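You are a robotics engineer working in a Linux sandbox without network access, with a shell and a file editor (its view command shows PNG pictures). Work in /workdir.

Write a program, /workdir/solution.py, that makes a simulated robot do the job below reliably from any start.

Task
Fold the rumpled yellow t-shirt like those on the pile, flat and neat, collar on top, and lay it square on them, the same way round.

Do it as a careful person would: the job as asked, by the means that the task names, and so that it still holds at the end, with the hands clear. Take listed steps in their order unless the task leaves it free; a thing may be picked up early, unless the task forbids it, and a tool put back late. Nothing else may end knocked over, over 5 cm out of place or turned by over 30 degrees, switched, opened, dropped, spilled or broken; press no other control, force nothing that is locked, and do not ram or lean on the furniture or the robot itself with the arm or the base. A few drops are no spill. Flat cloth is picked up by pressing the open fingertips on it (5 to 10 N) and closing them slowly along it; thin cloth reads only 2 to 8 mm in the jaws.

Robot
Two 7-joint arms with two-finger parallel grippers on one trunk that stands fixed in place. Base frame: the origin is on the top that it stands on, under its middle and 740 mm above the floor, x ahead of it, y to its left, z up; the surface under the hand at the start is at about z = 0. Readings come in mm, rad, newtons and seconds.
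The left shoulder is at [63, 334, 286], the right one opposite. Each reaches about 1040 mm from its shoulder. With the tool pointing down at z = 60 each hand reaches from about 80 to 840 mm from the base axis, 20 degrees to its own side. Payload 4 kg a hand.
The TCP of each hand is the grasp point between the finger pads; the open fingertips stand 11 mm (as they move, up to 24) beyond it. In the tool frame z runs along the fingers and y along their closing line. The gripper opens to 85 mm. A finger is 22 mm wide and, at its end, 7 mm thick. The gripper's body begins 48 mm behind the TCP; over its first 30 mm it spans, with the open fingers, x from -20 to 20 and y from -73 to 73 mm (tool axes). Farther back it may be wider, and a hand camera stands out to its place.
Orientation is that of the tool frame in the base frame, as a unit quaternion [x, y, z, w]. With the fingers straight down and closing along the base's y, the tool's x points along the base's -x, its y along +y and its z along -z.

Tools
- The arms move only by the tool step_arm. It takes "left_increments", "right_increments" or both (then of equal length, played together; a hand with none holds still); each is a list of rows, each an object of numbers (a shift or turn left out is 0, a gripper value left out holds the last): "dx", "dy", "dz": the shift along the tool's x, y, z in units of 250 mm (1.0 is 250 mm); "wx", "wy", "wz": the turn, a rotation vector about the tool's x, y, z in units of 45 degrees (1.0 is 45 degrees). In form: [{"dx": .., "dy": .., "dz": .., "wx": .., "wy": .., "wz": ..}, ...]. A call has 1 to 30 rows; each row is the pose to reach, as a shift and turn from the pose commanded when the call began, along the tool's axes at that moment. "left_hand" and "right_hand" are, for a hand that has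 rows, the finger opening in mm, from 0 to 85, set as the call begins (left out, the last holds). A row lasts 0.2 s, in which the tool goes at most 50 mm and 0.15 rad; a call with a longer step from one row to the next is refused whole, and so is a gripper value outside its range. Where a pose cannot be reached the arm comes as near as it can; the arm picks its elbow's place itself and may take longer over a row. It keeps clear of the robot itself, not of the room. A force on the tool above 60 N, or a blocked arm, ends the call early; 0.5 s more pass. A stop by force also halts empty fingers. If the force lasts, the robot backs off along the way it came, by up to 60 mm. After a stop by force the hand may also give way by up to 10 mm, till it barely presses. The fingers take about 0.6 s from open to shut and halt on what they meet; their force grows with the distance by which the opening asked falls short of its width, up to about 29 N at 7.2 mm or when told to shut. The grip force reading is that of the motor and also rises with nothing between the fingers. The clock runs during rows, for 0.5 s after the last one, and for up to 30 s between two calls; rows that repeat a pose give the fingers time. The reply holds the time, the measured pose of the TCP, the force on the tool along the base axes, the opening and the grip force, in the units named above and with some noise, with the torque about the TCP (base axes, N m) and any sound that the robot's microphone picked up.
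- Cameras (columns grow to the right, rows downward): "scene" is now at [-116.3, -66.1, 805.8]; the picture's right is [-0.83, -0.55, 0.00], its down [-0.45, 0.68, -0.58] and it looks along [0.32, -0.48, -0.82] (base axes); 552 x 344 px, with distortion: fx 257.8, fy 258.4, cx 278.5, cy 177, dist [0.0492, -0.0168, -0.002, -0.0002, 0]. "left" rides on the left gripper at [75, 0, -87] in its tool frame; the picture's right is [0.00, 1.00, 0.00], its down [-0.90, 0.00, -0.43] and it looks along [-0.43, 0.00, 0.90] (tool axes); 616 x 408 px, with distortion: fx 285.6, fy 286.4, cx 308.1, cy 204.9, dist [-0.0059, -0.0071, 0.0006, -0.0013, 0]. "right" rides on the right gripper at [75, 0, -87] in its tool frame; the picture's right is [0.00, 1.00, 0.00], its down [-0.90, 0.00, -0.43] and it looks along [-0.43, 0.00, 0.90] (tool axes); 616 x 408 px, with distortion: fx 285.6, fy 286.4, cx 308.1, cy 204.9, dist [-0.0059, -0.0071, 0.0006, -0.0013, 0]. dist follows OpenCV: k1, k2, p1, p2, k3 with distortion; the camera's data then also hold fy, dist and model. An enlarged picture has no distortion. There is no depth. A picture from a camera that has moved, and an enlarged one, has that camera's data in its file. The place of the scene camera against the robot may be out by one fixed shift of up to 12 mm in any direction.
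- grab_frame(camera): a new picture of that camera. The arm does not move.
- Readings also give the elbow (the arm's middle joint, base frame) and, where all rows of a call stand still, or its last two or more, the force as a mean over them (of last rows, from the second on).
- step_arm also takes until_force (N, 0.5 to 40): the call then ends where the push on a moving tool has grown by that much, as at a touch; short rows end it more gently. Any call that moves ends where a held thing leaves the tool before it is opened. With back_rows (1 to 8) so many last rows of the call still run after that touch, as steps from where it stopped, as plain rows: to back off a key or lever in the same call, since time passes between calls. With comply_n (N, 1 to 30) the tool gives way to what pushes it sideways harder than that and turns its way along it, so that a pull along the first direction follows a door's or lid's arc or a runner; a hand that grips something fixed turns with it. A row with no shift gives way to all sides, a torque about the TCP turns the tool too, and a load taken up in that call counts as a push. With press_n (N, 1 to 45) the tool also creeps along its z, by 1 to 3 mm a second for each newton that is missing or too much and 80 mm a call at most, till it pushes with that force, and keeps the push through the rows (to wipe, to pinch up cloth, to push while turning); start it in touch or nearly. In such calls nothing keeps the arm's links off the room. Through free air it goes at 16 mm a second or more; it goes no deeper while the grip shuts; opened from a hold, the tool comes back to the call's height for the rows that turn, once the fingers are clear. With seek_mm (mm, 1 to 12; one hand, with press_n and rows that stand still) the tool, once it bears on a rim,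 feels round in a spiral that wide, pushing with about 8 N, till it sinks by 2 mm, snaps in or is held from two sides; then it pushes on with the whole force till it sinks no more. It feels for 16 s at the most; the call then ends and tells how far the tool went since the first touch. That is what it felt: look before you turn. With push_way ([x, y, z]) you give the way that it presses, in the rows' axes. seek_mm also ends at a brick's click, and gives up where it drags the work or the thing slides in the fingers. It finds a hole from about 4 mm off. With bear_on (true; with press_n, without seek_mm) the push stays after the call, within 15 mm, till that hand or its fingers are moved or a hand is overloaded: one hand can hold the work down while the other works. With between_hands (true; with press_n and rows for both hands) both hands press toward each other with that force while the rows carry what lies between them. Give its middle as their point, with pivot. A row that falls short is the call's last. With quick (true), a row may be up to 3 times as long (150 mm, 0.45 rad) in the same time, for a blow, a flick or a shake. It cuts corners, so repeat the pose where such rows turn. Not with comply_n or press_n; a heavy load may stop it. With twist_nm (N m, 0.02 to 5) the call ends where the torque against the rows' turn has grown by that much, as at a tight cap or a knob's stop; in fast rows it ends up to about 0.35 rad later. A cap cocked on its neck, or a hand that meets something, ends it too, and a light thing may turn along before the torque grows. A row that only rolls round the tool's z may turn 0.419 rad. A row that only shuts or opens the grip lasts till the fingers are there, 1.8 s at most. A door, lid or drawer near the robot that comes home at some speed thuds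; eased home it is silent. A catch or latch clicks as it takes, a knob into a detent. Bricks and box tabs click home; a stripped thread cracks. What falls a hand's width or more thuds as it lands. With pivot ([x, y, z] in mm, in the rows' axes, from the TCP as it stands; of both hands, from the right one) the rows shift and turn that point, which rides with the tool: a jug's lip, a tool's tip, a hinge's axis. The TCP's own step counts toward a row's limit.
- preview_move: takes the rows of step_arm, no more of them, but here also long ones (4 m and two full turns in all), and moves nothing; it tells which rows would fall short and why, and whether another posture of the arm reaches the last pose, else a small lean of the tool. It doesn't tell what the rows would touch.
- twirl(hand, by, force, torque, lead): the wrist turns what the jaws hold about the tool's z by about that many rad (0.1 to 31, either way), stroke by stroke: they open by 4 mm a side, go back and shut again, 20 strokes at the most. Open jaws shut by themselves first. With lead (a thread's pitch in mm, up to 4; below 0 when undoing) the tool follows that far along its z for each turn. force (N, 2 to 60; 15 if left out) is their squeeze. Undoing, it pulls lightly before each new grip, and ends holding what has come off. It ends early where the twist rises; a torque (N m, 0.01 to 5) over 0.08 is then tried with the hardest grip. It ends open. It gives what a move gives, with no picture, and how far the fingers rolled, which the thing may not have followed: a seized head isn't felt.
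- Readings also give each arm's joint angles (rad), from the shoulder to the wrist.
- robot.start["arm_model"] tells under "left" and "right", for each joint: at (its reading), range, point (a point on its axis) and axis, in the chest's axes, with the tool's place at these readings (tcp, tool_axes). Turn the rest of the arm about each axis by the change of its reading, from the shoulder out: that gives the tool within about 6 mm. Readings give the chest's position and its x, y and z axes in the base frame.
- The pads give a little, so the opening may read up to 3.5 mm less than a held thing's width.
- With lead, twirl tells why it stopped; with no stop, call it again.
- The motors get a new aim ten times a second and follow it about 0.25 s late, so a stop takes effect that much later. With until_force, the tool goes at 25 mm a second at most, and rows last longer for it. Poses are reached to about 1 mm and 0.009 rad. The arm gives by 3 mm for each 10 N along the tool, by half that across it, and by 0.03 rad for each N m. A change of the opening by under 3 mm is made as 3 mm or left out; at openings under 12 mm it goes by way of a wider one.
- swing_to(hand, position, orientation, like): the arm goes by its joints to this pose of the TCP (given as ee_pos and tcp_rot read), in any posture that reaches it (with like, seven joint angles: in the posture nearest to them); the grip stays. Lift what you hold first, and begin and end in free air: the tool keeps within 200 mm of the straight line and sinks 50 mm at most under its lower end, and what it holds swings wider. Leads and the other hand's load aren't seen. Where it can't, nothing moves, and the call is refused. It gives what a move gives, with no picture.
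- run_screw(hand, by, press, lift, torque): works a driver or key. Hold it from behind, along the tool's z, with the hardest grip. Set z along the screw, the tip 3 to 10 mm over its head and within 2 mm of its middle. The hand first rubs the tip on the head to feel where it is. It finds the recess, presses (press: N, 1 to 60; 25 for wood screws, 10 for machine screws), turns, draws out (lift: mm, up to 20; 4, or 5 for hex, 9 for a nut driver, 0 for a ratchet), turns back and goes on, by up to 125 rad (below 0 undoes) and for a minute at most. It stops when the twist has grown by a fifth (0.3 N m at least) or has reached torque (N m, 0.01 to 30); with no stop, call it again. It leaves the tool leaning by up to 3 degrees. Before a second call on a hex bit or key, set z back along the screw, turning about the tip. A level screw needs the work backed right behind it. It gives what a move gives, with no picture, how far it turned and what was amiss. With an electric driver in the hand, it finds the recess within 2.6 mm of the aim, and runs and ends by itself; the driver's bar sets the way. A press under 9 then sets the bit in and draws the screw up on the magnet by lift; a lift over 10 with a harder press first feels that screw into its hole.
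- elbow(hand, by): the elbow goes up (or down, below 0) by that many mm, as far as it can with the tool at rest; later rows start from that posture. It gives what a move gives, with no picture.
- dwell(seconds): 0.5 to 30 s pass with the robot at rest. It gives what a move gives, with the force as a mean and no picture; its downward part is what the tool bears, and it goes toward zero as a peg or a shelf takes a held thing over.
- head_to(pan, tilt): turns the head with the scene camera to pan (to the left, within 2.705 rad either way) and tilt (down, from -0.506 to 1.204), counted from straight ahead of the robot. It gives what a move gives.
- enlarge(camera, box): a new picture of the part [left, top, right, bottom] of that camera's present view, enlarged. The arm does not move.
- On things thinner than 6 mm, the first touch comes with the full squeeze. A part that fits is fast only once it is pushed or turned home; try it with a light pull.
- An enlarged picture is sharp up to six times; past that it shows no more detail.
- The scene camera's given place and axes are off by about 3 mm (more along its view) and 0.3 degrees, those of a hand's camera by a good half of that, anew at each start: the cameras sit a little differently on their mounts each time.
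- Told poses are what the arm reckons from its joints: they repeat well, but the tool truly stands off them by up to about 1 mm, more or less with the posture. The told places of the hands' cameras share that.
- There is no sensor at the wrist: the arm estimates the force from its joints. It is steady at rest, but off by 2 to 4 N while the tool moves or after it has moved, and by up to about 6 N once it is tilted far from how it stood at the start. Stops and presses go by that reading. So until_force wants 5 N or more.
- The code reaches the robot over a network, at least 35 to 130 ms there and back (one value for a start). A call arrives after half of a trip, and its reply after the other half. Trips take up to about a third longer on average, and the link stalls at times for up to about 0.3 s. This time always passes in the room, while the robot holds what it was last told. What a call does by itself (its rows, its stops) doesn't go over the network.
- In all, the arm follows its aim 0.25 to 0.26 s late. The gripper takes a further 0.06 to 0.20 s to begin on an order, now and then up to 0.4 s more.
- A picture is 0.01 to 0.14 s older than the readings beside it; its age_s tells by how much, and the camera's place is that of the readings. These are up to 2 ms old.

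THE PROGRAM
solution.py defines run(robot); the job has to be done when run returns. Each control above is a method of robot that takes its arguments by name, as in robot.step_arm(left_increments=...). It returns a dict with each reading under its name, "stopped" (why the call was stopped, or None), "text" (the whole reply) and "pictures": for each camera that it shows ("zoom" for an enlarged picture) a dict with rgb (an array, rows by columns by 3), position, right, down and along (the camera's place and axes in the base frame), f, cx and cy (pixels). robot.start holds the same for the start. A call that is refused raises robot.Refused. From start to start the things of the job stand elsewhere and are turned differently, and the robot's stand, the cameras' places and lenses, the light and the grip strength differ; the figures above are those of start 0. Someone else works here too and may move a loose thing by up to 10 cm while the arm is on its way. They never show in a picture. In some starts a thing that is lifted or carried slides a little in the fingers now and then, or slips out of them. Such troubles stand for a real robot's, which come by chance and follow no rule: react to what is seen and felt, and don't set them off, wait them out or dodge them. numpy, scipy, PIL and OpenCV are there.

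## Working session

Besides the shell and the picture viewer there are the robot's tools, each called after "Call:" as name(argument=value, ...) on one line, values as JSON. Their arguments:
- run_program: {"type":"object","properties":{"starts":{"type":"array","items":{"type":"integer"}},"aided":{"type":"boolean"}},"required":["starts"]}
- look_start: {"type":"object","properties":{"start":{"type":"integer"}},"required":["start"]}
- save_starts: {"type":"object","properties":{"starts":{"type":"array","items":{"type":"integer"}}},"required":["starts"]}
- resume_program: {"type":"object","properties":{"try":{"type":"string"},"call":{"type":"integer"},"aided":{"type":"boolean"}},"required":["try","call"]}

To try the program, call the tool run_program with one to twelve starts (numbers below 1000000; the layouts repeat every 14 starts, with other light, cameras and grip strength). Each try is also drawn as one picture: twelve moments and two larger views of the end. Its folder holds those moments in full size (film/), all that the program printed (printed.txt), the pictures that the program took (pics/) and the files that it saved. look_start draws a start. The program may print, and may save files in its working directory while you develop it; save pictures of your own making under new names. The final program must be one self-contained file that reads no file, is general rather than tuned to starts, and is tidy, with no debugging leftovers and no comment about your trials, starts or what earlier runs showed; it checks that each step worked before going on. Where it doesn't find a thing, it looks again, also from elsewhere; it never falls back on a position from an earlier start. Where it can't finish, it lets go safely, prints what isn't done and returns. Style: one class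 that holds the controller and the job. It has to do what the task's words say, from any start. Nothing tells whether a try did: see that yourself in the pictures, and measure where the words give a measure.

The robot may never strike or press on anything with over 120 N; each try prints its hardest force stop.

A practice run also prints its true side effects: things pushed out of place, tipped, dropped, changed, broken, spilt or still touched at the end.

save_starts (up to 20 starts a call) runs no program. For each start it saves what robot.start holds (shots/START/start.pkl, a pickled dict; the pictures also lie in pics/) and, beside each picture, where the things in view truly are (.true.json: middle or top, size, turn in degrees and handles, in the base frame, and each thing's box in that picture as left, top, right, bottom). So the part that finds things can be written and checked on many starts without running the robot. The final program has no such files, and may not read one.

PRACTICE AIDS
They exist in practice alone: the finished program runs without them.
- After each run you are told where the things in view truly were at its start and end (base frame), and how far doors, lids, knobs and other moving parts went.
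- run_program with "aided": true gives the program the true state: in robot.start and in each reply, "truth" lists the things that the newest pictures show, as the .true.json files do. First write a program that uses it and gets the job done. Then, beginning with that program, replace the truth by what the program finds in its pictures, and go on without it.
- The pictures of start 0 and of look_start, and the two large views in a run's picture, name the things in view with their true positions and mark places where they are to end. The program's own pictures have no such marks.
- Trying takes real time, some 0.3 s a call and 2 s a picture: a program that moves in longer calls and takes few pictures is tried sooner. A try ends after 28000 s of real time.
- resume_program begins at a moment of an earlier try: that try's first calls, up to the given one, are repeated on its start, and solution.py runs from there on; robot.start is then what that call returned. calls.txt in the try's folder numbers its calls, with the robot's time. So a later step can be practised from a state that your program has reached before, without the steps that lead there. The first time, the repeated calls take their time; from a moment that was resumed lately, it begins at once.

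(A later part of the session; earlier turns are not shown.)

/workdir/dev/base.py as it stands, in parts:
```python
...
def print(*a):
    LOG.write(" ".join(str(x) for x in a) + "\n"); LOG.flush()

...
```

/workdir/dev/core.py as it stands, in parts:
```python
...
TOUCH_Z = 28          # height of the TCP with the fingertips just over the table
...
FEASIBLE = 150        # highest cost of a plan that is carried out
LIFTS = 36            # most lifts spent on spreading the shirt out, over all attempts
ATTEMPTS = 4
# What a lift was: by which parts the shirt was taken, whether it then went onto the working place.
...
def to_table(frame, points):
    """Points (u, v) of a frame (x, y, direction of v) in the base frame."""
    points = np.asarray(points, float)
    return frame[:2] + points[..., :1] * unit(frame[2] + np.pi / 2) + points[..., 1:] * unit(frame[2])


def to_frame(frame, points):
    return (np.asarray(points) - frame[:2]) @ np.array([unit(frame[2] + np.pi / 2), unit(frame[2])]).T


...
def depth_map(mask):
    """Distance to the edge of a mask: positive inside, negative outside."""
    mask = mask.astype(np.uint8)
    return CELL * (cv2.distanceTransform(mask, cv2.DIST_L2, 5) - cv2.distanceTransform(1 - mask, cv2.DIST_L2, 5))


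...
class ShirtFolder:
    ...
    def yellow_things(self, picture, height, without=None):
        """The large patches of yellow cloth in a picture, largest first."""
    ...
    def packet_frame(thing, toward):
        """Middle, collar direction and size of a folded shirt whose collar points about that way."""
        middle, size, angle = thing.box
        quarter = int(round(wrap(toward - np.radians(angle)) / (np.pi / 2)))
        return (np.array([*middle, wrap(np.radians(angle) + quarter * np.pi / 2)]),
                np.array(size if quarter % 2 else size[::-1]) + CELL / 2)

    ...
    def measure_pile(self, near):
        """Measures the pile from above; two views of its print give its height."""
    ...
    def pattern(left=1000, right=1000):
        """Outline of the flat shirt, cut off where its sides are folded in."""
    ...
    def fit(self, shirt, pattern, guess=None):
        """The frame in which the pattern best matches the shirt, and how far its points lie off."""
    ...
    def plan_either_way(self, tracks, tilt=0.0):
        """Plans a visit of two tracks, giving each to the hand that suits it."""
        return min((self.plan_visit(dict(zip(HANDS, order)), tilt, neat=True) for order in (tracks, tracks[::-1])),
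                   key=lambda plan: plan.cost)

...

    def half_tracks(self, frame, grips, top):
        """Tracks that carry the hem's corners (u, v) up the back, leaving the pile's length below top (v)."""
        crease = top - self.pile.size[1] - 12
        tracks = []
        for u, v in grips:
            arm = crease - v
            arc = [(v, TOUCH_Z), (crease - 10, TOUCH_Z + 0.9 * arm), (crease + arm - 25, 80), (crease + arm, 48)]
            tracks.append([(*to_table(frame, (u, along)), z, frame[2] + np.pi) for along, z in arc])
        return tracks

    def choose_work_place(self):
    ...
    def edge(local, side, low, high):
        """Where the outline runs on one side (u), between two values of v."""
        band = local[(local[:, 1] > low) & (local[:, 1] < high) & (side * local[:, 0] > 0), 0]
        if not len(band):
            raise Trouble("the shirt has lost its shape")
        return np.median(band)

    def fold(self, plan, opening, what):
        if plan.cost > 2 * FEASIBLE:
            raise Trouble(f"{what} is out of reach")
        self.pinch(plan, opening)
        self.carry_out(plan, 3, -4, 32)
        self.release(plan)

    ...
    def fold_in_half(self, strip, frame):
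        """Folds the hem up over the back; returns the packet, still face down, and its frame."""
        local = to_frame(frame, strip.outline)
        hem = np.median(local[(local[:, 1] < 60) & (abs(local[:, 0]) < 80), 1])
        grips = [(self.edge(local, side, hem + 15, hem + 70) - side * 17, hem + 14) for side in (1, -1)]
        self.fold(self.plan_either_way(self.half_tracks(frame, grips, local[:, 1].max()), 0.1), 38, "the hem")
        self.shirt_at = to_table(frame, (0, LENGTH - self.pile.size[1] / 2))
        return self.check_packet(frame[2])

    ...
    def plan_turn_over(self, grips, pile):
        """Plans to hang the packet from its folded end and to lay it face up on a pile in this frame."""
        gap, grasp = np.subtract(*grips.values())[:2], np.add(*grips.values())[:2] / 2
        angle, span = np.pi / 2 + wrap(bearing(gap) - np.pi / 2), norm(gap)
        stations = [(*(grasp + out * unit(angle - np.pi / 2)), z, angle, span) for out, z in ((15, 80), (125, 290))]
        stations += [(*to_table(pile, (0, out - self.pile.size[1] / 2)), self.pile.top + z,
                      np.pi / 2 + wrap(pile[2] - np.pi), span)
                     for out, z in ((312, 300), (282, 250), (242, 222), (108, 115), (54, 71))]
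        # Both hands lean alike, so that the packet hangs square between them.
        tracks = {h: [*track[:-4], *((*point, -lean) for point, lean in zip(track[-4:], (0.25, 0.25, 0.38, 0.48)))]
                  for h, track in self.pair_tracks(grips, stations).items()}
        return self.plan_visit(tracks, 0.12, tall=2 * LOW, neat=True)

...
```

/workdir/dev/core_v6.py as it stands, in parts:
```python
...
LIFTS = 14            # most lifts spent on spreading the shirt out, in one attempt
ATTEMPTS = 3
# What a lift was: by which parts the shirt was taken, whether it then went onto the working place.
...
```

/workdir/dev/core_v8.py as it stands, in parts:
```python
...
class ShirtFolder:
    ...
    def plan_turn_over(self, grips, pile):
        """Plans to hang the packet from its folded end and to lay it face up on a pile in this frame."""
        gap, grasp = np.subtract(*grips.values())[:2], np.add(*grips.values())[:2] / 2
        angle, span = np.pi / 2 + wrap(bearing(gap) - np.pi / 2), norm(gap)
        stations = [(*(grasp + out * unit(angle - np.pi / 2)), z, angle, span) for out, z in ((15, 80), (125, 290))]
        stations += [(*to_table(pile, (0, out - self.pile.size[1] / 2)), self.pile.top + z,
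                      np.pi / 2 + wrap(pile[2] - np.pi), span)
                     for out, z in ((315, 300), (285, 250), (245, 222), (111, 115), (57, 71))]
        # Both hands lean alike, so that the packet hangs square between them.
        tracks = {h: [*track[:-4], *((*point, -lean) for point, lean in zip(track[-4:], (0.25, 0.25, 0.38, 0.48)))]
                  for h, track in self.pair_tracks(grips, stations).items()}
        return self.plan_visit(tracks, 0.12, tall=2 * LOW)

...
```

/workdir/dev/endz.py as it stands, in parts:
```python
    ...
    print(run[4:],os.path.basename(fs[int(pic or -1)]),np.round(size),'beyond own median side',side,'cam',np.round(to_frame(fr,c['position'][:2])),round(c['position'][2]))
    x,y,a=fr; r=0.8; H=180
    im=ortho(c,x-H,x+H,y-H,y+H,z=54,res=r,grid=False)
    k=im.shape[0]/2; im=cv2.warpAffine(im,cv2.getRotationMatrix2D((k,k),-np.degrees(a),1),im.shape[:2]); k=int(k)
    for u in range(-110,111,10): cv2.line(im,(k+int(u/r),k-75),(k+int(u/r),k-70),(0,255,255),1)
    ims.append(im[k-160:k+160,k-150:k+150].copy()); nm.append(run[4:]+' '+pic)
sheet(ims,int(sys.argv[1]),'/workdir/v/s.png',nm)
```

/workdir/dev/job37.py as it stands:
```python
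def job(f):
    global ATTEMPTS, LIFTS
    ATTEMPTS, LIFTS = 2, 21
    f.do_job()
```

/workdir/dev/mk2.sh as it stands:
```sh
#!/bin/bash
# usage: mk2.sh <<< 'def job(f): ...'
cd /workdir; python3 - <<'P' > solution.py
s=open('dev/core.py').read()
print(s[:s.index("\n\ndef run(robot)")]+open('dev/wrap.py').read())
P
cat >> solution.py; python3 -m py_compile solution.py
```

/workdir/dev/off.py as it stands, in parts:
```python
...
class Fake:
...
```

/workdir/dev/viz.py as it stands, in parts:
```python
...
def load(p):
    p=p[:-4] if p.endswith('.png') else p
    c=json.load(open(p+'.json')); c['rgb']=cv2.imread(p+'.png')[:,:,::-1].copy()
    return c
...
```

View /workdir/v/s.png

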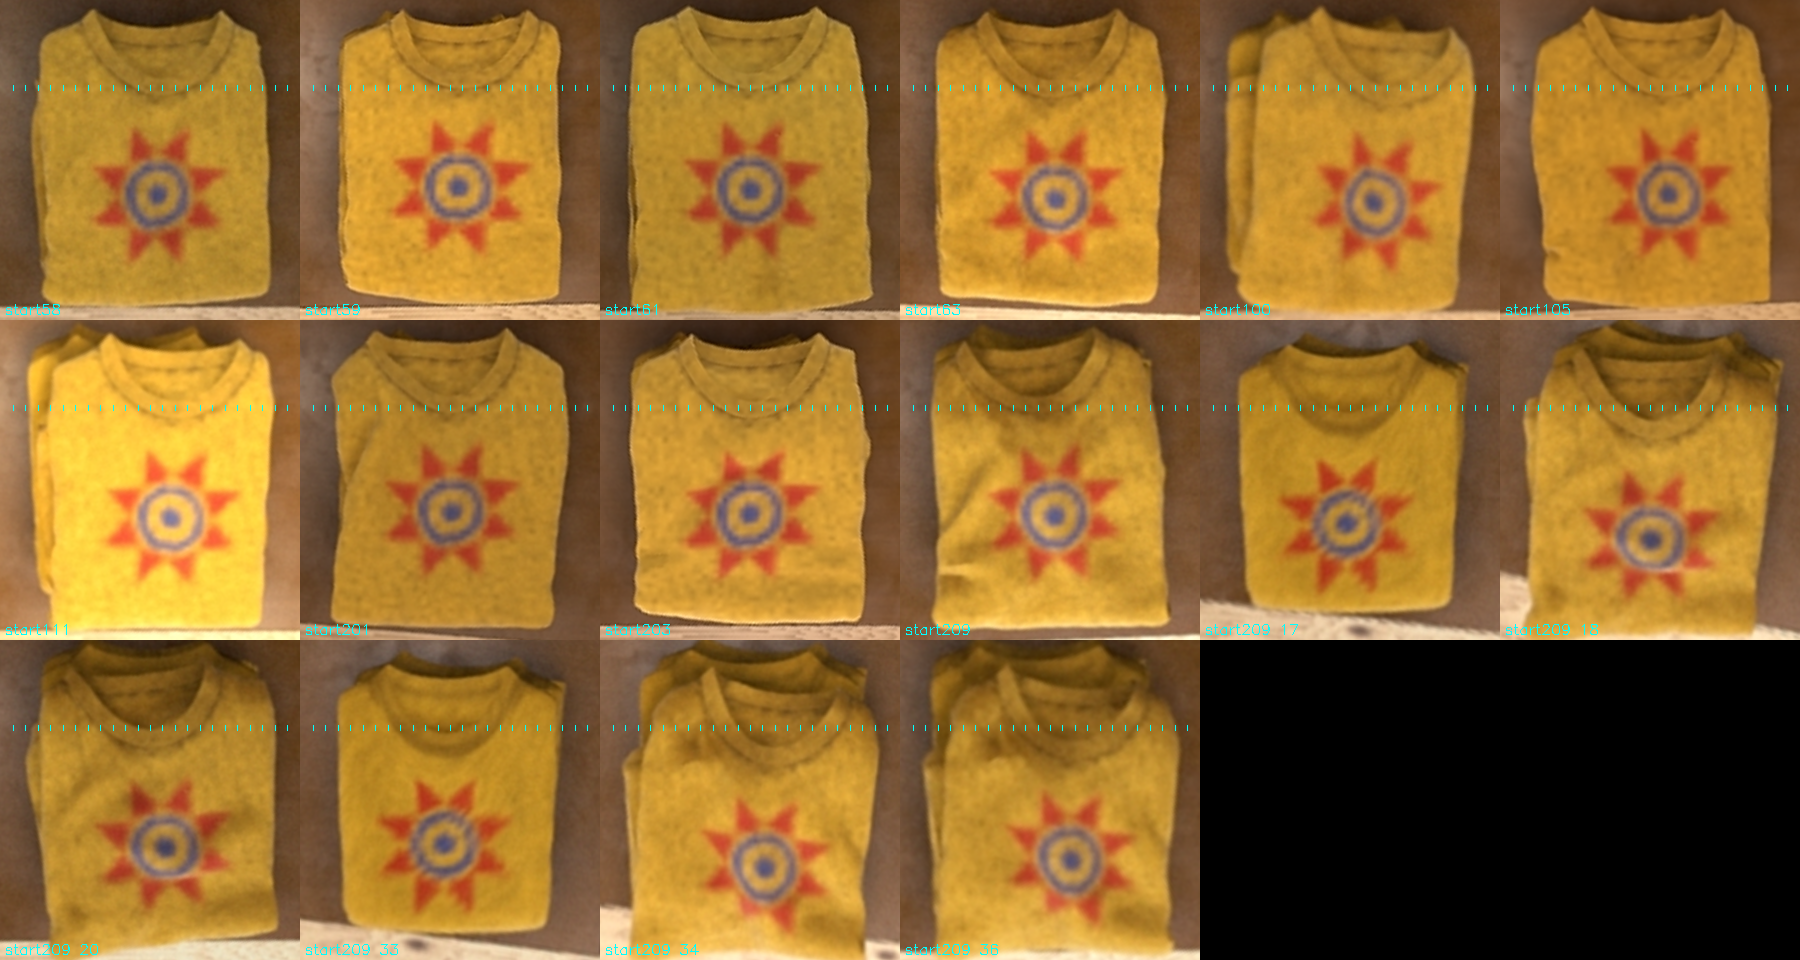

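```bash
cd /workdir; export OMP_NUM_THREADS=1; cat > dev/t43.py <<'E'
import sys,re; sys.path.insert(0,'/workdir/dev')
from off import *
f=ShirtFolder(Fake(0))
for run in sys.argv[1:]:
    fs=[x for x in sorted(glob.glob(f'/workdir/runs/{run}/pics/*.png'),key=lambda p:int(os.path.basename(p).split('_')[0])) if '/000_' not in x and 'scene' not in x]
    pics=iter([load(x) for x in fs[:4]]); f.look_at=lambda *a: next(pics)
    s=int(run.split('start')[1])%14
    home=np.array({4:(582,-485),11:(782,-585),7:(635,681)}.get(s,(685,681) if s in (2,3,5,7,13) else (682,-485)),float)
    f.measure_pile(home); print(run[4:],s,round(f.pile.top,1),f.pile.size,f.pile.frame-[*home,0],f.pile.emblem)
E
python3 dev/t43.py 044_start{200,201,202,203,204,205,206,207,208,209,210,211} 040_start{100,105,111,104,108}; grep -h -A3 "> pat" -m1 runs/040_start104/log.txt | cut -c1-200;  sed -n '/> pat/,/> misfit/p' runs/040_start104/log.txt | grep until_force | cut -c1-170 | head -12
```

```text
start200 4 40.1 [182.39 221.53] [-1.17  0.38  1.6 ] [  1.38 -36.43]
start201 5 37.3 [183. 221.] [-1.   -2.   -3.14] [ -0.36 -38.38]
start202 6 37.7 [181.68 221.9 ] [ 2.59 -1.27  1.61] [  3.44 -36.23]
start203 7 33.6 [186.59 224.37] [-0.42  1.32 -3.12] [  0.86 -37.47]
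start204 8 33.5 [184.32 222.78] [-0.96 -4.79  1.59] [  1.6  -36.45]
start205 9 38.3 [183. 221.] [ 1.   -1.    1.57] [ -0.89 -36.59]
start206 10 39.5 [184.24 222.74] [ 0.91 -2.77  1.59] [  1.3  -36.49]
start207 11 36.8 [184.33 224.43] [1.84 0.58 1.6 ] [  0.8  -37.19]
start208 12 35.0 [184.31 222.82] [ 1.24 -0.82  1.59] [  1.11 -36.72]
start209 13 37.6 [186.45 224.48] [ 3.61 -0.84 -3.12] [  0.68 -37.55]
start210 0 38.5 [183.27 224.32] [ 2.21 -0.67  1.62] [  3.44 -37.26]
start211 1 36.1 [184.43 225.39] [ 2.21 -1.03  1.61] [  2.84 -36.8 ]
start100 2 38.2 [185. 223.] [ 2.   -1.   -3.14] [ -0.71 -38.42]
start105 7 35.5 [185. 221.] [ 1.   -1.   -3.14] [ -0.66 -37.13]
start111 13 38.5 [184.88 222.41] [ 2.58  2.07 -3.12] [  1.95 -37.25]
start104 6 35.0 [184.18 225.48] [ 0.09 -1.08  1.61] [  2.94 -36.77]
start108 10 36.7 [184.41 222.61] [1.25 1.26 1.59] [  0.09 -36.7 ]
[602s 2093r] > pat ()
  #235 [608.6] swin 0 {'hand': 'left'} |l [216, 437, 540] F=[-0.6, -0.3, -0.1] w=26.3 g=0.0 j=[-0.6, -0.5, 0.0, 1.5, -0.0, 1.8, 0.0] 
  #236 [613.0] swin 0 {'hand': 'right'} |r [241, -365, 540] F=[-0.5, -1.6, 0.2] w=26.3 g=0.1 j=[-0.4, -0.4, 0.0, 1.4, -0.1, 1.8, -1.2] 
  #237 [614.2] step 3 {'quick': True, 'right_hand': 45.0} |r [478, -408, 490] F=[0.1, 0.0, -1.2] w=45.7 g=0.0 j=[-0.3, 0.2, -0.1, 1.0, 0.0, 1.7, -1.4] 
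  #240 [620.6] step 7 {'until_force': 10} |r [483, -408, 72] F=[-1.7, -0.3, 6.2] w=36.7 g=0.0 j=[-0.3, 0.6, -0.1, 1.9, 0.1, 0.6, -1.4] STOPPED stopped in row 7 (right han
  #243 [625.9] step 7 {'until_force': 10} |r [384, -412, 72] F=[0.3, -0.2, 5.4] w=43.6 g=0.4 j=[-0.3, 0.5, -0.1, 2.2, 0.1, 0.5, -1.4] STOPPED stopped in row 7 (right hand
  #246 [631.1] step 7 {'until_force': 10} |r [479, -360, 73] F=[-2.1, -1.9, 4.9] w=43.9 g=0.3 j=[-0.1, 0.6, -0.1, 1.9, 0.1, 0.6, -1.5] STOPPED stopped in row 7 (right han
  #249 [636.3] step 7 {'until_force': 10} |r [383, -365, 73] F=[-1.4, 0.1, 4.2] w=43.6 g=0.5 j=[-0.1, 0.5, -0.0, 2.2, 0.0, 0.5, -1.5] STOPPED stopped in row 7 (right hand
  #252 [641.7] step 7 {'until_force': 10} |r [478, -315, 74] F=[-0.4, 0.7, 4.6] w=43.9 g=0.5 j=[-0.0, 0.6, -0.1, 1.9, 0.1, 0.6, -1.6] STOPPED stopped in row 7 (right hand
  #255 [646.9] step 7 {'until_force': 10} |r [381, -320, 74] F=[-1.1, -1.0, 3.9] w=43.6 g=0.6 j=[0.0, 0.4, -0.0, 2.2, 0.0, 0.5, -1.6] STOPPED stopped in row 7 (right hand
  #258 [652.1] step 7 {'until_force': 10} |r [476, -275, 73] F=[-1.7, -0.6, 4.5] w=43.6 g=0.4 j=[0.1, 0.6, -0.0, 1.9, 0.0, 0.6, -1.7] STOPPED stopped in row 7 (right hand
  #261 [657.4] step 7 {'until_force': 10} |r [380, -280, 72] F=[-2.6, 0.0, 4.5] w=43.6 g=0.5 j=[0.1, 0.5, -0.0, 2.2, 0.0, 0.5, -1.7] STOPPED stopped in row 7 (right hand)
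  #264 [663.0] step 7 {'until_force': 10} |r [474, -236, 67] F=[0.1, 1.1, 4.4] w=43.9 g=0.1 j=[0.2, 0.6, 0.0, 1.9, 0.0, 0.6, -1.7] STOPPED stopped in row 7 (right hand): 
  #267 [668.3] step 7 {'until_force': 10} |r [377, -241, 69] F=[-2.4, -1.9, 3.5] w=43.9 g=0.5 j=[0.3, 0.5, 0.0, 2.2, -0.0, 0.5, -1.8] STOPPED stopped in row 7 (right hand
```

```bash
cd /workdir; export OMP_NUM_THREADS=1; python3 - <<'E'
s=open('dev/core.py').read()
def rep(a,b):
    global s
    assert s.count(a)==1,a
    s=s.replace(a,b)
rep('''    def half_tracks(self, frame, grips, top):
        """Tracks that carry the hem's corners (u, v) up the back, leaving the pile's length below top (v)."""
        crease = top - self.pile.size[1] - 12
        tracks = []
        for u, v in grips:
            arm = crease - v
            arc = [(v, TOUCH_Z), (crease - 10, TOUCH_Z + 0.9 * arm), (crease + arm - 25, 80), (crease + arm, 48)]
            tracks.append([(*to_table(frame, (u, along)), z, frame[2] + np.pi) for along, z in arc])
        return tracks
''','''    def half_tracks(self, frame, grips, top, shift=0):
        """Tracks that carry the hem's corners (u, v) up the back, leaving the pile's length below top (v).

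        On the way they move sideways by shift.
        """
        crease = top - self.pile.size[1] - 12
        tracks = []
        for u, v in grips:
            arm = crease - v
            arc = [(u, v, TOUCH_Z), (u + shift / 2, crease - 10, TOUCH_Z + 0.9 * arm),
                   (u + shift, crease + arm - 25, 80), (u + shift, crease + arm, 48)]
            tracks.append([(*to_table(frame, place), z, frame[2] + np.pi) for *place, z in arc])
        return tracks
''')
rep('''        self.fold(self.plan_either_way(self.half_tracks(frame, grips, local[:, 1].max()), 0.1), 38, "the hem")
''','''        # The hem is aimed just left of the chest's middle, since it drifts to the right when the packet hangs.
        shift = 5 + np.mean([self.edge(local, side, 270, 360) for side in (1, -1)]) - np.mean(grips, 0)[0]
        tracks = self.half_tracks(frame, grips, local[:, 1].max(), np.clip(shift, -15, 15))
        self.fold(self.plan_either_way(tracks, 0.1), 38, "the hem")
''')
rep("((312, 300), (282, 250), (242, 222), (108, 115), (54, 71))","((315, 300), (285, 250), (245, 222), (111, 115), (57, 71))")
rep("LIFTS = 36 ","LIFTS = 30 ")
rep("ATTEMPTS = 4","ATTEMPTS = 3")
open('dev/core.py','w').write(s)
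E
cat > dev/t44.py <<'E'
import sys,re; sys.path.insert(0,'/workdir/dev')
from off import *
f=ShirtFolder(Fake(0))
for s,pic,a in ((201,215,-.46),(202,215,-1.05),(203,327,.5),(204,203,-1.04),(205,229,-1.28),(206,186,-1.19),(207,181,-1.02),(208,247,-1.17),(209,917,-.6),(210,180,-1.01),(211,210,-1.19)):
    fs=[x for x in sorted(glob.glob(f'/workdir/runs/044_start{s}/pics/*.png'),key=lambda p:int(os.path.basename(p).split('_')[0])) if int(os.path.basename(p).split('_')[0])<pic]
    st=max([t for t in f.yellow_things(load(fs[-1]),8) if t.emblem is None],key=lambda t:t.area); st.depth=depth_map(st.mask)
    sf,_=f.packet_frame(st,a); frame=np.array([*to_table(sf,(0,-218)),sf[2]])
    frame=f.fit(st,f.pattern(92,92),frame)[0]; local=to_frame(frame,st.outline)
    hem = np.median(local[(local[:, 1] < 60) & (abs(local[:, 0]) < 80), 1])
    grips = [(f.edge(local, side, hem + 15, hem + 70) - side * 17, hem + 14) for side in (1, -1)]
    print(s,round(5 + np.mean([f.edge(local, side, 270, 360) for side in (1, -1)]) - np.mean(grips, 0)[0],1),end='; ')
E
python3 dev/t44.py; dev/mk2.sh < dev/job37.py; python3 dev/dry.py 2 | tail -8 | cut -c1-110; awk 'length>130' dev/core.py
```

```text
[0s 28r] > lay_face_down (((137.73, 158.63, 28, 3.65), (280.01, -97.22, 28, 3.65)), True, False, False)
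[0s 29r] > fold ({cost=6.96}, 26, the side)
[0s 29r] > fold ({cost=12.78}, 26, the side)
[0s 29r] > fold ({cost=30.43}, 38, the hem)
[0s 43r] > push ([700.2  372.3   -3.09])
[0s 43r] > turn_over ({area=41680 box=((480.15, 176.45), (225.23, 185.77), 28.52) middle=[479.84 176.15] squar
[0s 43r] > push ([684.01 671.87  -3.09])

Traceback (most recent call last):
  File "/workdir/dev/t44.py", line 5, in <module>
    fs=[x for x in sorted(glob.glob(f'/workdir/runs/044_start{s}/pics/*.png'),key=lambda p:int(os.path.basename(p).split('_')[0])) if int(os.path.basename(p).split('_')[0])<pic]
                                                                                                                                                           ^
NameError: name 'p' is not defined. Did you mean: 'np'?
```

```bash
cd /workdir; export OMP_NUM_THREADS=1; sed -i "s/ if int(os.path.basename(p).split('_')\[0\])<pic/ if int(os.path.basename(x).split('_')[0])<pic/" dev/t44.py; python3 dev/t44.py
```

```text
201 9.7; 202 15.1; 203 3.0; 204 8.5; 205 9.1; 206 12.7; 207 2.3; 208 8.7; 209 6.9; 210 10.2; 211 9.8; 
```

```bash
cd /workdir; cp dev/core.py dev/core_v11.py; cp dev/core.py solution.py; python3 -m py_compile solution.py && echo ok
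```

```text
ok
```

Call:
run_program(starts=[216,217,218,219,220,221,222,223,224,225,226,227], aided=false)

```text
start 216: the program ran to its end; ended at 696 s after 296 calls; force stops 0; side effects: none; picture: runs/045_start216/film.png
truly, at the start (base frame, mm): yellow t-shirt middle [377.0, -485.0, 26.0], its own corners (two of the hem, then the upper outer ends) [[358.0, -486.0, 1.0], [412.0, -525.0, 1.0], [447.0, -549.0, 5.0], [287.0, -445.0, 1.0]], the middle of its top edge [424.0, -590.0, 1.0], 24% lying open; folded yellow t-shirt middle [682.0, -485.0, 31.0], turned 1.0 degrees; folded yellow t-shirt middle [689.0, -474.0, 10.0], turned -1.0 degrees; heart practice frame middle [681.0, -186.0, 25.0], turned 90.0 degrees; leaf practice frame middle [678.0, 140.0, 25.0], turned 90.0 degrees
truly, at the end (base frame, mm): yellow t-shirt middle [679.0, -500.0, 54.0], its own corners (two of the hem, then the upper outer ends) [[628.0, -423.0, 49.0], [749.0, -424.0, 45.0], [692.0, -438.0, 47.0], [634.0, -455.0, 58.0]], the middle of its top edge [689.0, -374.0, 42.0], 30% lying open
truly, parts that move: staple gun lever turns from 0 (shut) to 20 (open) degrees: -0 at the start, -0 to -0 on the way, -0 at the end
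The shirt lies folded on the pile.

start 217: the program ran to its end; ended at 636 s after 258 calls; force stops 0; side effects: none; picture: runs/045_start217/film.png
truly, at the start (base frame, mm): yellow t-shirt middle [597.0, 374.0, 26.0], its own corners (two of the hem, then the upper outer ends) [[593.0, 355.0, 1.0], [646.0, 396.0, 1.0], [679.0, 422.0, 5.0], [532.0, 299.0, 1.0]], the middle of its top edge [711.0, 388.0, 1.0], 24% lying open; heart practice frame middle [337.0, 681.0, 25.0], turned 180.0 degrees; folded yellow t-shirt middle [635.0, 681.0, 31.0], turned 91.0 degrees; maple punch needle middle [531.0, -86.0, 11.0], turned 155.0 degrees; folded yellow t-shirt middle [624.0, 689.0, 10.0], turned 89.0 degrees; yarn ball middle [455.0, -252.0, 34.0], turned -150.0 degrees; punch needle middle [397.0, 875.0, 11.0], turned -178.0 degrees
truly, at the end (base frame, mm): yellow t-shirt middle [649.0, 682.0, 56.0], its own corners (two of the hem, then the upper outer ends) [[583.0, 599.0, 45.0], [568.0, 760.0, 43.0], [593.0, 678.0, 53.0], [624.0, 627.0, 57.0]], the middle of its top edge [521.0, 680.0, 43.0], 30% lying open
The shirt lies folded on the pile.

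start 218: the program ran to its end; ended at 742 s after 316 calls; force stops 0; side effects: none; picture: runs/045_start218/film.png
truly, at the start (base frame, mm): yellow t-shirt middle [404.0, -424.0, 26.0], its own corners (two of the hem, then the upper outer ends) [[386.0, -417.0, 1.0], [420.0, -475.0, 1.0], [442.0, -511.0, 5.0], [339.0, -350.0, 1.0]], the middle of its top edge [404.0, -539.0, 1.0], 24% lying open; folded yellow t-shirt middle [682.0, -485.0, 31.0], turned 1.0 degrees; folded yellow t-shirt middle [689.0, -474.0, 10.0], turned -1.0 degrees; heart practice frame middle [681.0, -186.0, 25.0], turned 90.0 degrees; leaf practice frame middle [678.0, 140.0, 25.0], turned 90.0 degrees
truly, at the end (base frame, mm): yellow t-shirt middle [681.0, -484.0, 54.0], its own corners (two of the hem, then the upper outer ends) [[647.0, -397.0, 47.0], [760.0, -420.0, 55.0], [723.0, -420.0, 54.0], [621.0, -450.0, 57.0]], the middle of its top edge [672.0, -367.0, 36.0], 28% lying open
The shirt lies folded on the pile.

start 219: the program ran to its end; ended at 992 s after 427 calls; force stops 0; side effects: none; picture: runs/045_start219/film.png
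truly, at the start (base frame, mm): yellow t-shirt middle [397.0, -469.0, 26.0], its own corners (two of the hem, then the upper outer ends) [[382.0, -458.0, 1.0], [400.0, -523.0, 1.0], [411.0, -563.0, 5.0], [353.0, -381.0, 1.0]], the middle of its top edge [368.0, -580.0, 1.0], 23% lying open; folded yellow t-shirt middle [682.0, -485.0, 31.0], turned 1.0 degrees; folded yellow t-shirt middle [689.0, -474.0, 10.0], turned -1.0 degrees; leaf practice frame middle [678.0, 140.0, 25.0], turned 90.0 degrees; heart practice frame middle [681.0, -186.0, 25.0], turned 90.0 degrees
truly, at the end (base frame, mm): yellow t-shirt middle [682.0, -500.0, 54.0], its own corners (two of the hem, then the upper outer ends) [[628.0, -427.0, 51.0], [719.0, -426.0, 55.0], [714.0, -452.0, 54.0], [630.0, -463.0, 56.0]], the middle of its top edge [687.0, -377.0, 43.0], 28% lying open
Attempt 1 failed: the folded shirt is not neat.
The shirt lies folded on the pile.

start 220: the program ran to its end; ended at 1042 s after 442 calls; force stops 0; side effects: none; picture: runs/045_start220/film.png
truly, at the start (base frame, mm): yellow t-shirt middle [366.0, -445.0, 26.0], its own corners (two of the hem, then the upper outer ends) [[347.0, -445.0, 1.0], [399.0, -486.0, 1.0], [433.0, -511.0, 5.0], [277.0, -400.0, 1.0]], the middle of its top edge [408.0, -551.0, 1.0], 24% lying open; folded yellow t-shirt middle [682.0, -485.0, 31.0], turned 1.0 degrees; folded yellow t-shirt middle [689.0, -474.0, 10.0], turned -1.0 degrees; heart practice frame middle [681.0, -186.0, 25.0], turned 90.0 degrees; leaf practice frame middle [678.0, 140.0, 25.0], turned 90.0 degrees
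truly, at the end (base frame, mm): yellow t-shirt middle [683.0, -488.0, 54.0], its own corners (two of the hem, then the upper outer ends) [[659.0, -402.0, 53.0], [736.0, -398.0, 46.0], [734.0, -459.0, 50.0], [687.0, -433.0, 53.0]], the middle of its top edge [678.0, -370.0, 43.0], 29% lying open
Attempt 1 failed: the folded shirt is not neat.
The shirt lies folded on the pile.

start 221: the program ran to its end; ended at 647 s after 273 calls; force stops 0; side effects: none; picture: runs/045_start221/film.png
truly, at the start (base frame, mm): yellow t-shirt middle [505.0, -504.0, 26.0], its own corners (two of the hem, then the upper outer ends) [[487.0, -498.0, 1.0], [521.0, -555.0, 1.0], [544.0, -590.0, 5.0], [438.0, -431.0, 1.0]], the middle of its top edge [507.0, -619.0, 1.0], 24% lying open; folded yellow t-shirt middle [782.0, -585.0, 31.0], turned 1.0 degrees; folded yellow t-shirt middle [789.0, -574.0, 10.0], turned -1.0 degrees
truly, at the end (base frame, mm): yellow t-shirt middle [779.0, -600.0, 55.0], its own corners (two of the hem, then the upper outer ends) [[731.0, -529.0, 52.0], [843.0, -522.0, 44.0], [832.0, -554.0, 55.0], [734.0, -552.0, 61.0]], the middle of its top edge [781.0, -478.0, 43.0], 28% lying open
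The shirt lies folded on the pile.

start 222: the program ran to its end; ended at 796 s after 326 calls; force stops 0; side effects: none; picture: runs/045_start222/film.png
truly, at the start (base frame, mm): yellow t-shirt middle [396.0, -466.0, 26.0], its own corners (two of the hem, then the upper outer ends) [[380.0, -455.0, 1.0], [400.0, -519.0, 1.0], [414.0, -559.0, 5.0], [347.0, -379.0, 1.0]], the middle of its top edge [371.0, -578.0, 1.0], 23% lying open; folded yellow t-shirt middle [682.0, -485.0, 31.0], turned 1.0 degrees; folded yellow t-shirt middle [689.0, -474.0, 10.0], turned -1.0 degrees
truly, at the end (base frame, mm): yellow t-shirt middle [680.0, -493.0, 53.0], its own corners (two of the hem, then the upper outer ends) [[609.0, -405.0, 48.0], [738.0, -412.0, 47.0], [733.0, -456.0, 54.0], [606.0, -470.0, 51.0]], the middle of its top edge [675.0, -372.0, 43.0], 29% lying open
Trying again: a pinch did not catch the cloth.
The shirt lies folded on the pile.

start 223: the program ran to its end; ended at 647 s after 265 calls; force stops 0; side effects: none; picture: runs/045_start223/film.png
truly, at the start (base frame, mm): yellow t-shirt middle [583.0, 379.0, 26.0], its own corners (two of the hem, then the upper outer ends) [[571.0, 364.0, 1.0], [636.0, 379.0, 1.0], [677.0, 389.0, 5.0], [493.0, 338.0, 1.0]], the middle of its top edge [692.0, 344.0, 1.0], 24% lying open; heart practice frame middle [387.0, 681.0, 25.0], turned 180.0 degrees; maple punch needle middle [581.0, -86.0, 11.0], turned 155.0 degrees; yarn ball middle [505.0, -252.0, 34.0], turned -150.0 degrees
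truly, at the end (base frame, mm): yellow t-shirt middle [698.0, 686.0, 54.0], its own corners (two of the hem, then the upper outer ends) [[618.0, 644.0, 50.0], [600.0, 742.0, 48.0], [696.0, 742.0, 51.0], [661.0, 628.0, 52.0]], the middle of its top edge [582.0, 728.0, 44.0], 28% lying open
The shirt lies folded on the pile.

start 224: the program ran to its end; ended at 737 s after 305 calls; force stops 0; side effects: none; picture: runs/045_start224/film.png
truly, at the start (base frame, mm): yellow t-shirt middle [379.0, -457.0, 26.0], its own corners (two of the hem, then the upper outer ends) [[363.0, -449.0, 1.0], [391.0, -509.0, 1.0], [409.0, -547.0, 5.0], [321.0, -378.0, 1.0]], the middle of its top edge [369.0, -572.0, 1.0], 24% lying open; folded yellow t-shirt middle [682.0, -485.0, 31.0], turned 1.0 degrees; folded yellow t-shirt middle [689.0, -474.0, 10.0], turned -1.0 degrees; heart practice frame middle [681.0, -186.0, 25.0], turned 90.0 degrees; leaf practice frame middle [678.0, 140.0, 25.0], turned 90.0 degrees
truly, at the end (base frame, mm): yellow t-shirt middle [685.0, -496.0, 54.0], its own corners (two of the hem, then the upper outer ends) [[634.0, -418.0, 55.0], [720.0, -408.0, 44.0], [732.0, -462.0, 57.0], [688.0, -442.0, 52.0]], the middle of its top edge [694.0, -375.0, 43.0], 29% lying open
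The shirt lies folded on the pile.

start 225: the program ran to its end; ended at 829 s after 350 calls; force stops 0; side effects: none; picture: runs/045_start225/film.png
truly, at the start (base frame, mm): yellow t-shirt middle [396.0, -374.0, 26.0], its own corners (two of the hem, then the upper outer ends) [[378.0, -368.0, 1.0], [414.0, -424.0, 1.0], [438.0, -460.0, 5.0], [327.0, -303.0, 1.0]], the middle of its top edge [401.0, -489.0, 1.0], 24% lying open; leaf practice frame middle [678.0, 139.0, 25.0], turned 90.0 degrees; heart practice frame middle [681.0, -187.0, 25.0], turned 90.0 degrees; folded yellow t-shirt middle [682.0, -485.0, 31.0], turned 1.0 degrees; folded yellow t-shirt middle [689.0, -474.0, 10.0], turned -1.0 degrees
truly, at the end (base frame, mm): yellow t-shirt middle [682.0, -502.0, 55.0], its own corners (two of the hem, then the upper outer ends) [[648.0, -413.0, 58.0], [728.0, -413.0, 47.0], [733.0, -468.0, 66.0], [707.0, -475.0, 49.0]], the middle of its top edge [676.0, -383.0, 43.0], 27% lying open
Trying again: something is in the way of the fingers.
The shirt lies folded on the pile.

start 226: the program ran to its end; ended at 714 s after 285 calls; force stops 0; side effects: none; picture: runs/045_start226/film.png
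truly, at the start (base frame, mm): yellow t-shirt middle [574.0, 393.0, 26.0], its own corners (two of the hem, then the upper outer ends) [[567.0, 375.0, 1.0], [625.0, 408.0, 1.0], [661.0, 430.0, 5.0], [500.0, 327.0, 1.0]], the middle of its top edge [689.0, 392.0, 1.0], 24% lying open; heart practice frame middle [387.0, 681.0, 25.0], turned 180.0 degrees; maple punch needle middle [581.0, -86.0, 11.0], turned 155.0 degrees; yarn ball middle [505.0, -252.0, 34.0], turned -150.0 degrees
truly, at the end (base frame, mm): yellow t-shirt middle [704.0, 694.0, 54.0], its own corners (two of the hem, then the upper outer ends) [[608.0, 625.0, 46.0], [607.0, 738.0, 46.0], [678.0, 752.0, 51.0], [698.0, 662.0, 56.0]], the middle of its top edge [585.0, 700.0, 43.0], 28% lying open
The shirt lies folded on the pile.

start 227: the program ran to its end; ended at 729 s after 306 calls; force stops 0; side effects: none; picture: runs/045_start227/film.png
truly, at the start (base frame, mm): yellow t-shirt middle [583.0, 387.0, 26.0], its own corners (two of the hem, then the upper outer ends) [[577.0, 369.0, 1.0], [634.0, 405.0, 1.0], [669.0, 428.0, 5.0], [512.0, 319.0, 1.0]], the middle of its top edge [698.0, 391.0, 1.0], 24% lying open; heart practice frame middle [387.0, 681.0, 25.0], turned 180.0 degrees; maple punch needle middle [581.0, -86.0, 11.0], turned 155.0 degrees; folded yellow t-shirt middle [685.0, 681.0, 31.0], turned 91.0 degrees; folded yellow t-shirt middle [674.0, 689.0, 10.0], turned 89.0 degrees; punch needle middle [447.0, 875.0, 11.0], turned -178.0 degrees; yarn ball middle [505.0, -252.0, 34.0], turned -150.0 degrees; punch needle middle [447.0, 927.0, 11.0], turned 176.0 degrees
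truly, at the end (base frame, mm): yellow t-shirt middle [694.0, 680.0, 55.0], its own corners (two of the hem, then the upper outer ends) [[595.0, 647.0, 48.0], [612.0, 737.0, 50.0], [673.0, 734.0, 64.0], [645.0, 635.0, 55.0]], the middle of its top edge [579.0, 697.0, 42.0], 27% lying open
The shirt lies folded on the pile.
```

```bash
cd /workdir; export OMP_NUM_THREADS=1; rm -f v/s.png; python3 dev/judge.py 6 045_start{216..227}; cp v/s.png v/j45.png; sed -i 's/r=0.8; H=180/r=0.55; H=180/; s/k-160:k+160,k-150:k+150/k-240:k+240,k-220:k+220/; s/k-75),(k+int(u\/r),k-70)/k-110),(k+int(u\/r),k-103)/' dev/endz.py; rm -f v/s.png; python3 dev/endz.py 4 045_start{216..227} | sed 's/np.float64//g'
```

```text
start216 pile [178. 216.] stack [197. 236.] over l/r/collar/fold [1. 6. 5. 1.] turn -0.2 emblem [-6. 22.] | end [-4. -8.] 0.0 [197. 235.]
start217 pile [179. 217.] stack [206. 239.] over l/r/collar/fold [ 4. 11.  6.  9.] turn 4.7 emblem [-13.   9.] | end [-0.  3.] 3.3 [206. 241.]
start218 pile [179. 217.] stack [200. 231.] over l/r/collar/fold [  7.   6.  12. -10.] turn 4.5 emblem [12. 28.] | end [11.  9.] 2.3 [196. 227.]
start219 pile [177. 218.] stack [181. 237.] over l/r/collar/fold [-3. -0.  6.  1.] turn -2.7 emblem [-15.  18.] | end [ 3. -1.] 0.0 [187. 233.]
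start220 pile [179. 216.] stack [204. 228.] over l/r/collar/fold [11.  3.  5. -3.] turn 5.4 emblem [ 5. 12.] | end [3. 9.] 2.2 [199. 229.]
start221 pile [179. 215.] stack [185. 239.] over l/r/collar/fold [-4. -1.  6.  2.] turn 0.0 emblem [ 4. 24.] | end [ 1. -6.] -3.4 [187. 240.]
start222 pile [178. 216.] stack [201. 235.] over l/r/collar/fold [4. 7. 5. 4.] turn 3.0 emblem [-15.  15.] | end [0. 6.] 1.1 [199. 234.]
start223 pile [181. 217.] stack [191. 241.] over l/r/collar/fold [-5.  8.  6.  4.] turn -2.7 emblem [-26.  10.] | end [-1.  5.] -5.0 [194. 239.]
start224 pile [177. 215.] stack [197. 231.] over l/r/collar/fold [10. -3.  4. -2.] turn -1.2 emblem [-10.  18.] | end [-1.  1.] 1.2 [201. 231.]
start225 pile [178. 217.] stack [182. 233.] over l/r/collar/fold [-6. -1. -3.  6.] turn 0.8 emblem [-3.  4.] | end [ 1. -6.] 0.0 [187. 223.]
start226 pile [184. 218.] stack [196. 234.] over l/r/collar/fold [-5. 11. -2.  6.] turn 1.6 emblem [-21.  -3.] | end [ 7. 15.] 0.0 [197. 233.]
start227 pile [181. 219.] stack [187. 229.] over l/r/collar/fold [-4.  2.  2. -3.] turn 1.1 emblem [-3. 11.] | end [-2. -2.] -6.6 [187. 226.]
start216 336_right.png [199. 239.] beyond own median side [(5.0), (4.0)] cam [125.  32.] 515
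start217 298_left.png [207. 243.] beyond own median side [(8.1), (6.0)] cam [48. 88.] 511
start218 360_right.png [198. 230.] beyond own median side [(1.7), (8.9)] cam [123.  35.] 515
start219 475_right.png [187. 235.] beyond own median side [(1.7), (5.3)] cam [121.  29.] 514
start220 490_right.png [201. 230.] beyond own median side [(2.9), (8.7)] cam [117.  33.] 514
start221 313_right.png [187. 243.] beyond own median side [(2.8), (5.2)] cam [124.  38.] 515
start222 370_right.png [201. 237.] beyond own median side [(6.0), (8.0)] cam [119.  27.] 515
start223 306_left.png [196. 243.] beyond own median side [(3.0), (1.9)] cam [58. 83.] 511
start224 348_right.png [203. 234.] beyond own median side [(7.7), (3.4)] cam [125.  34.] 515
start225 396_right.png [187. 227.] beyond own median side [(4.0), (7.0)] cam [119.  33.] 515
start226 330_left.png [197. 237.] beyond own median side [(2.0), (4.0)] cam [51. 87.] 511
start227 350_left.png [188. 228.] beyond own median side [(3.7), (4.7)] cam [59. 82.] 511
```

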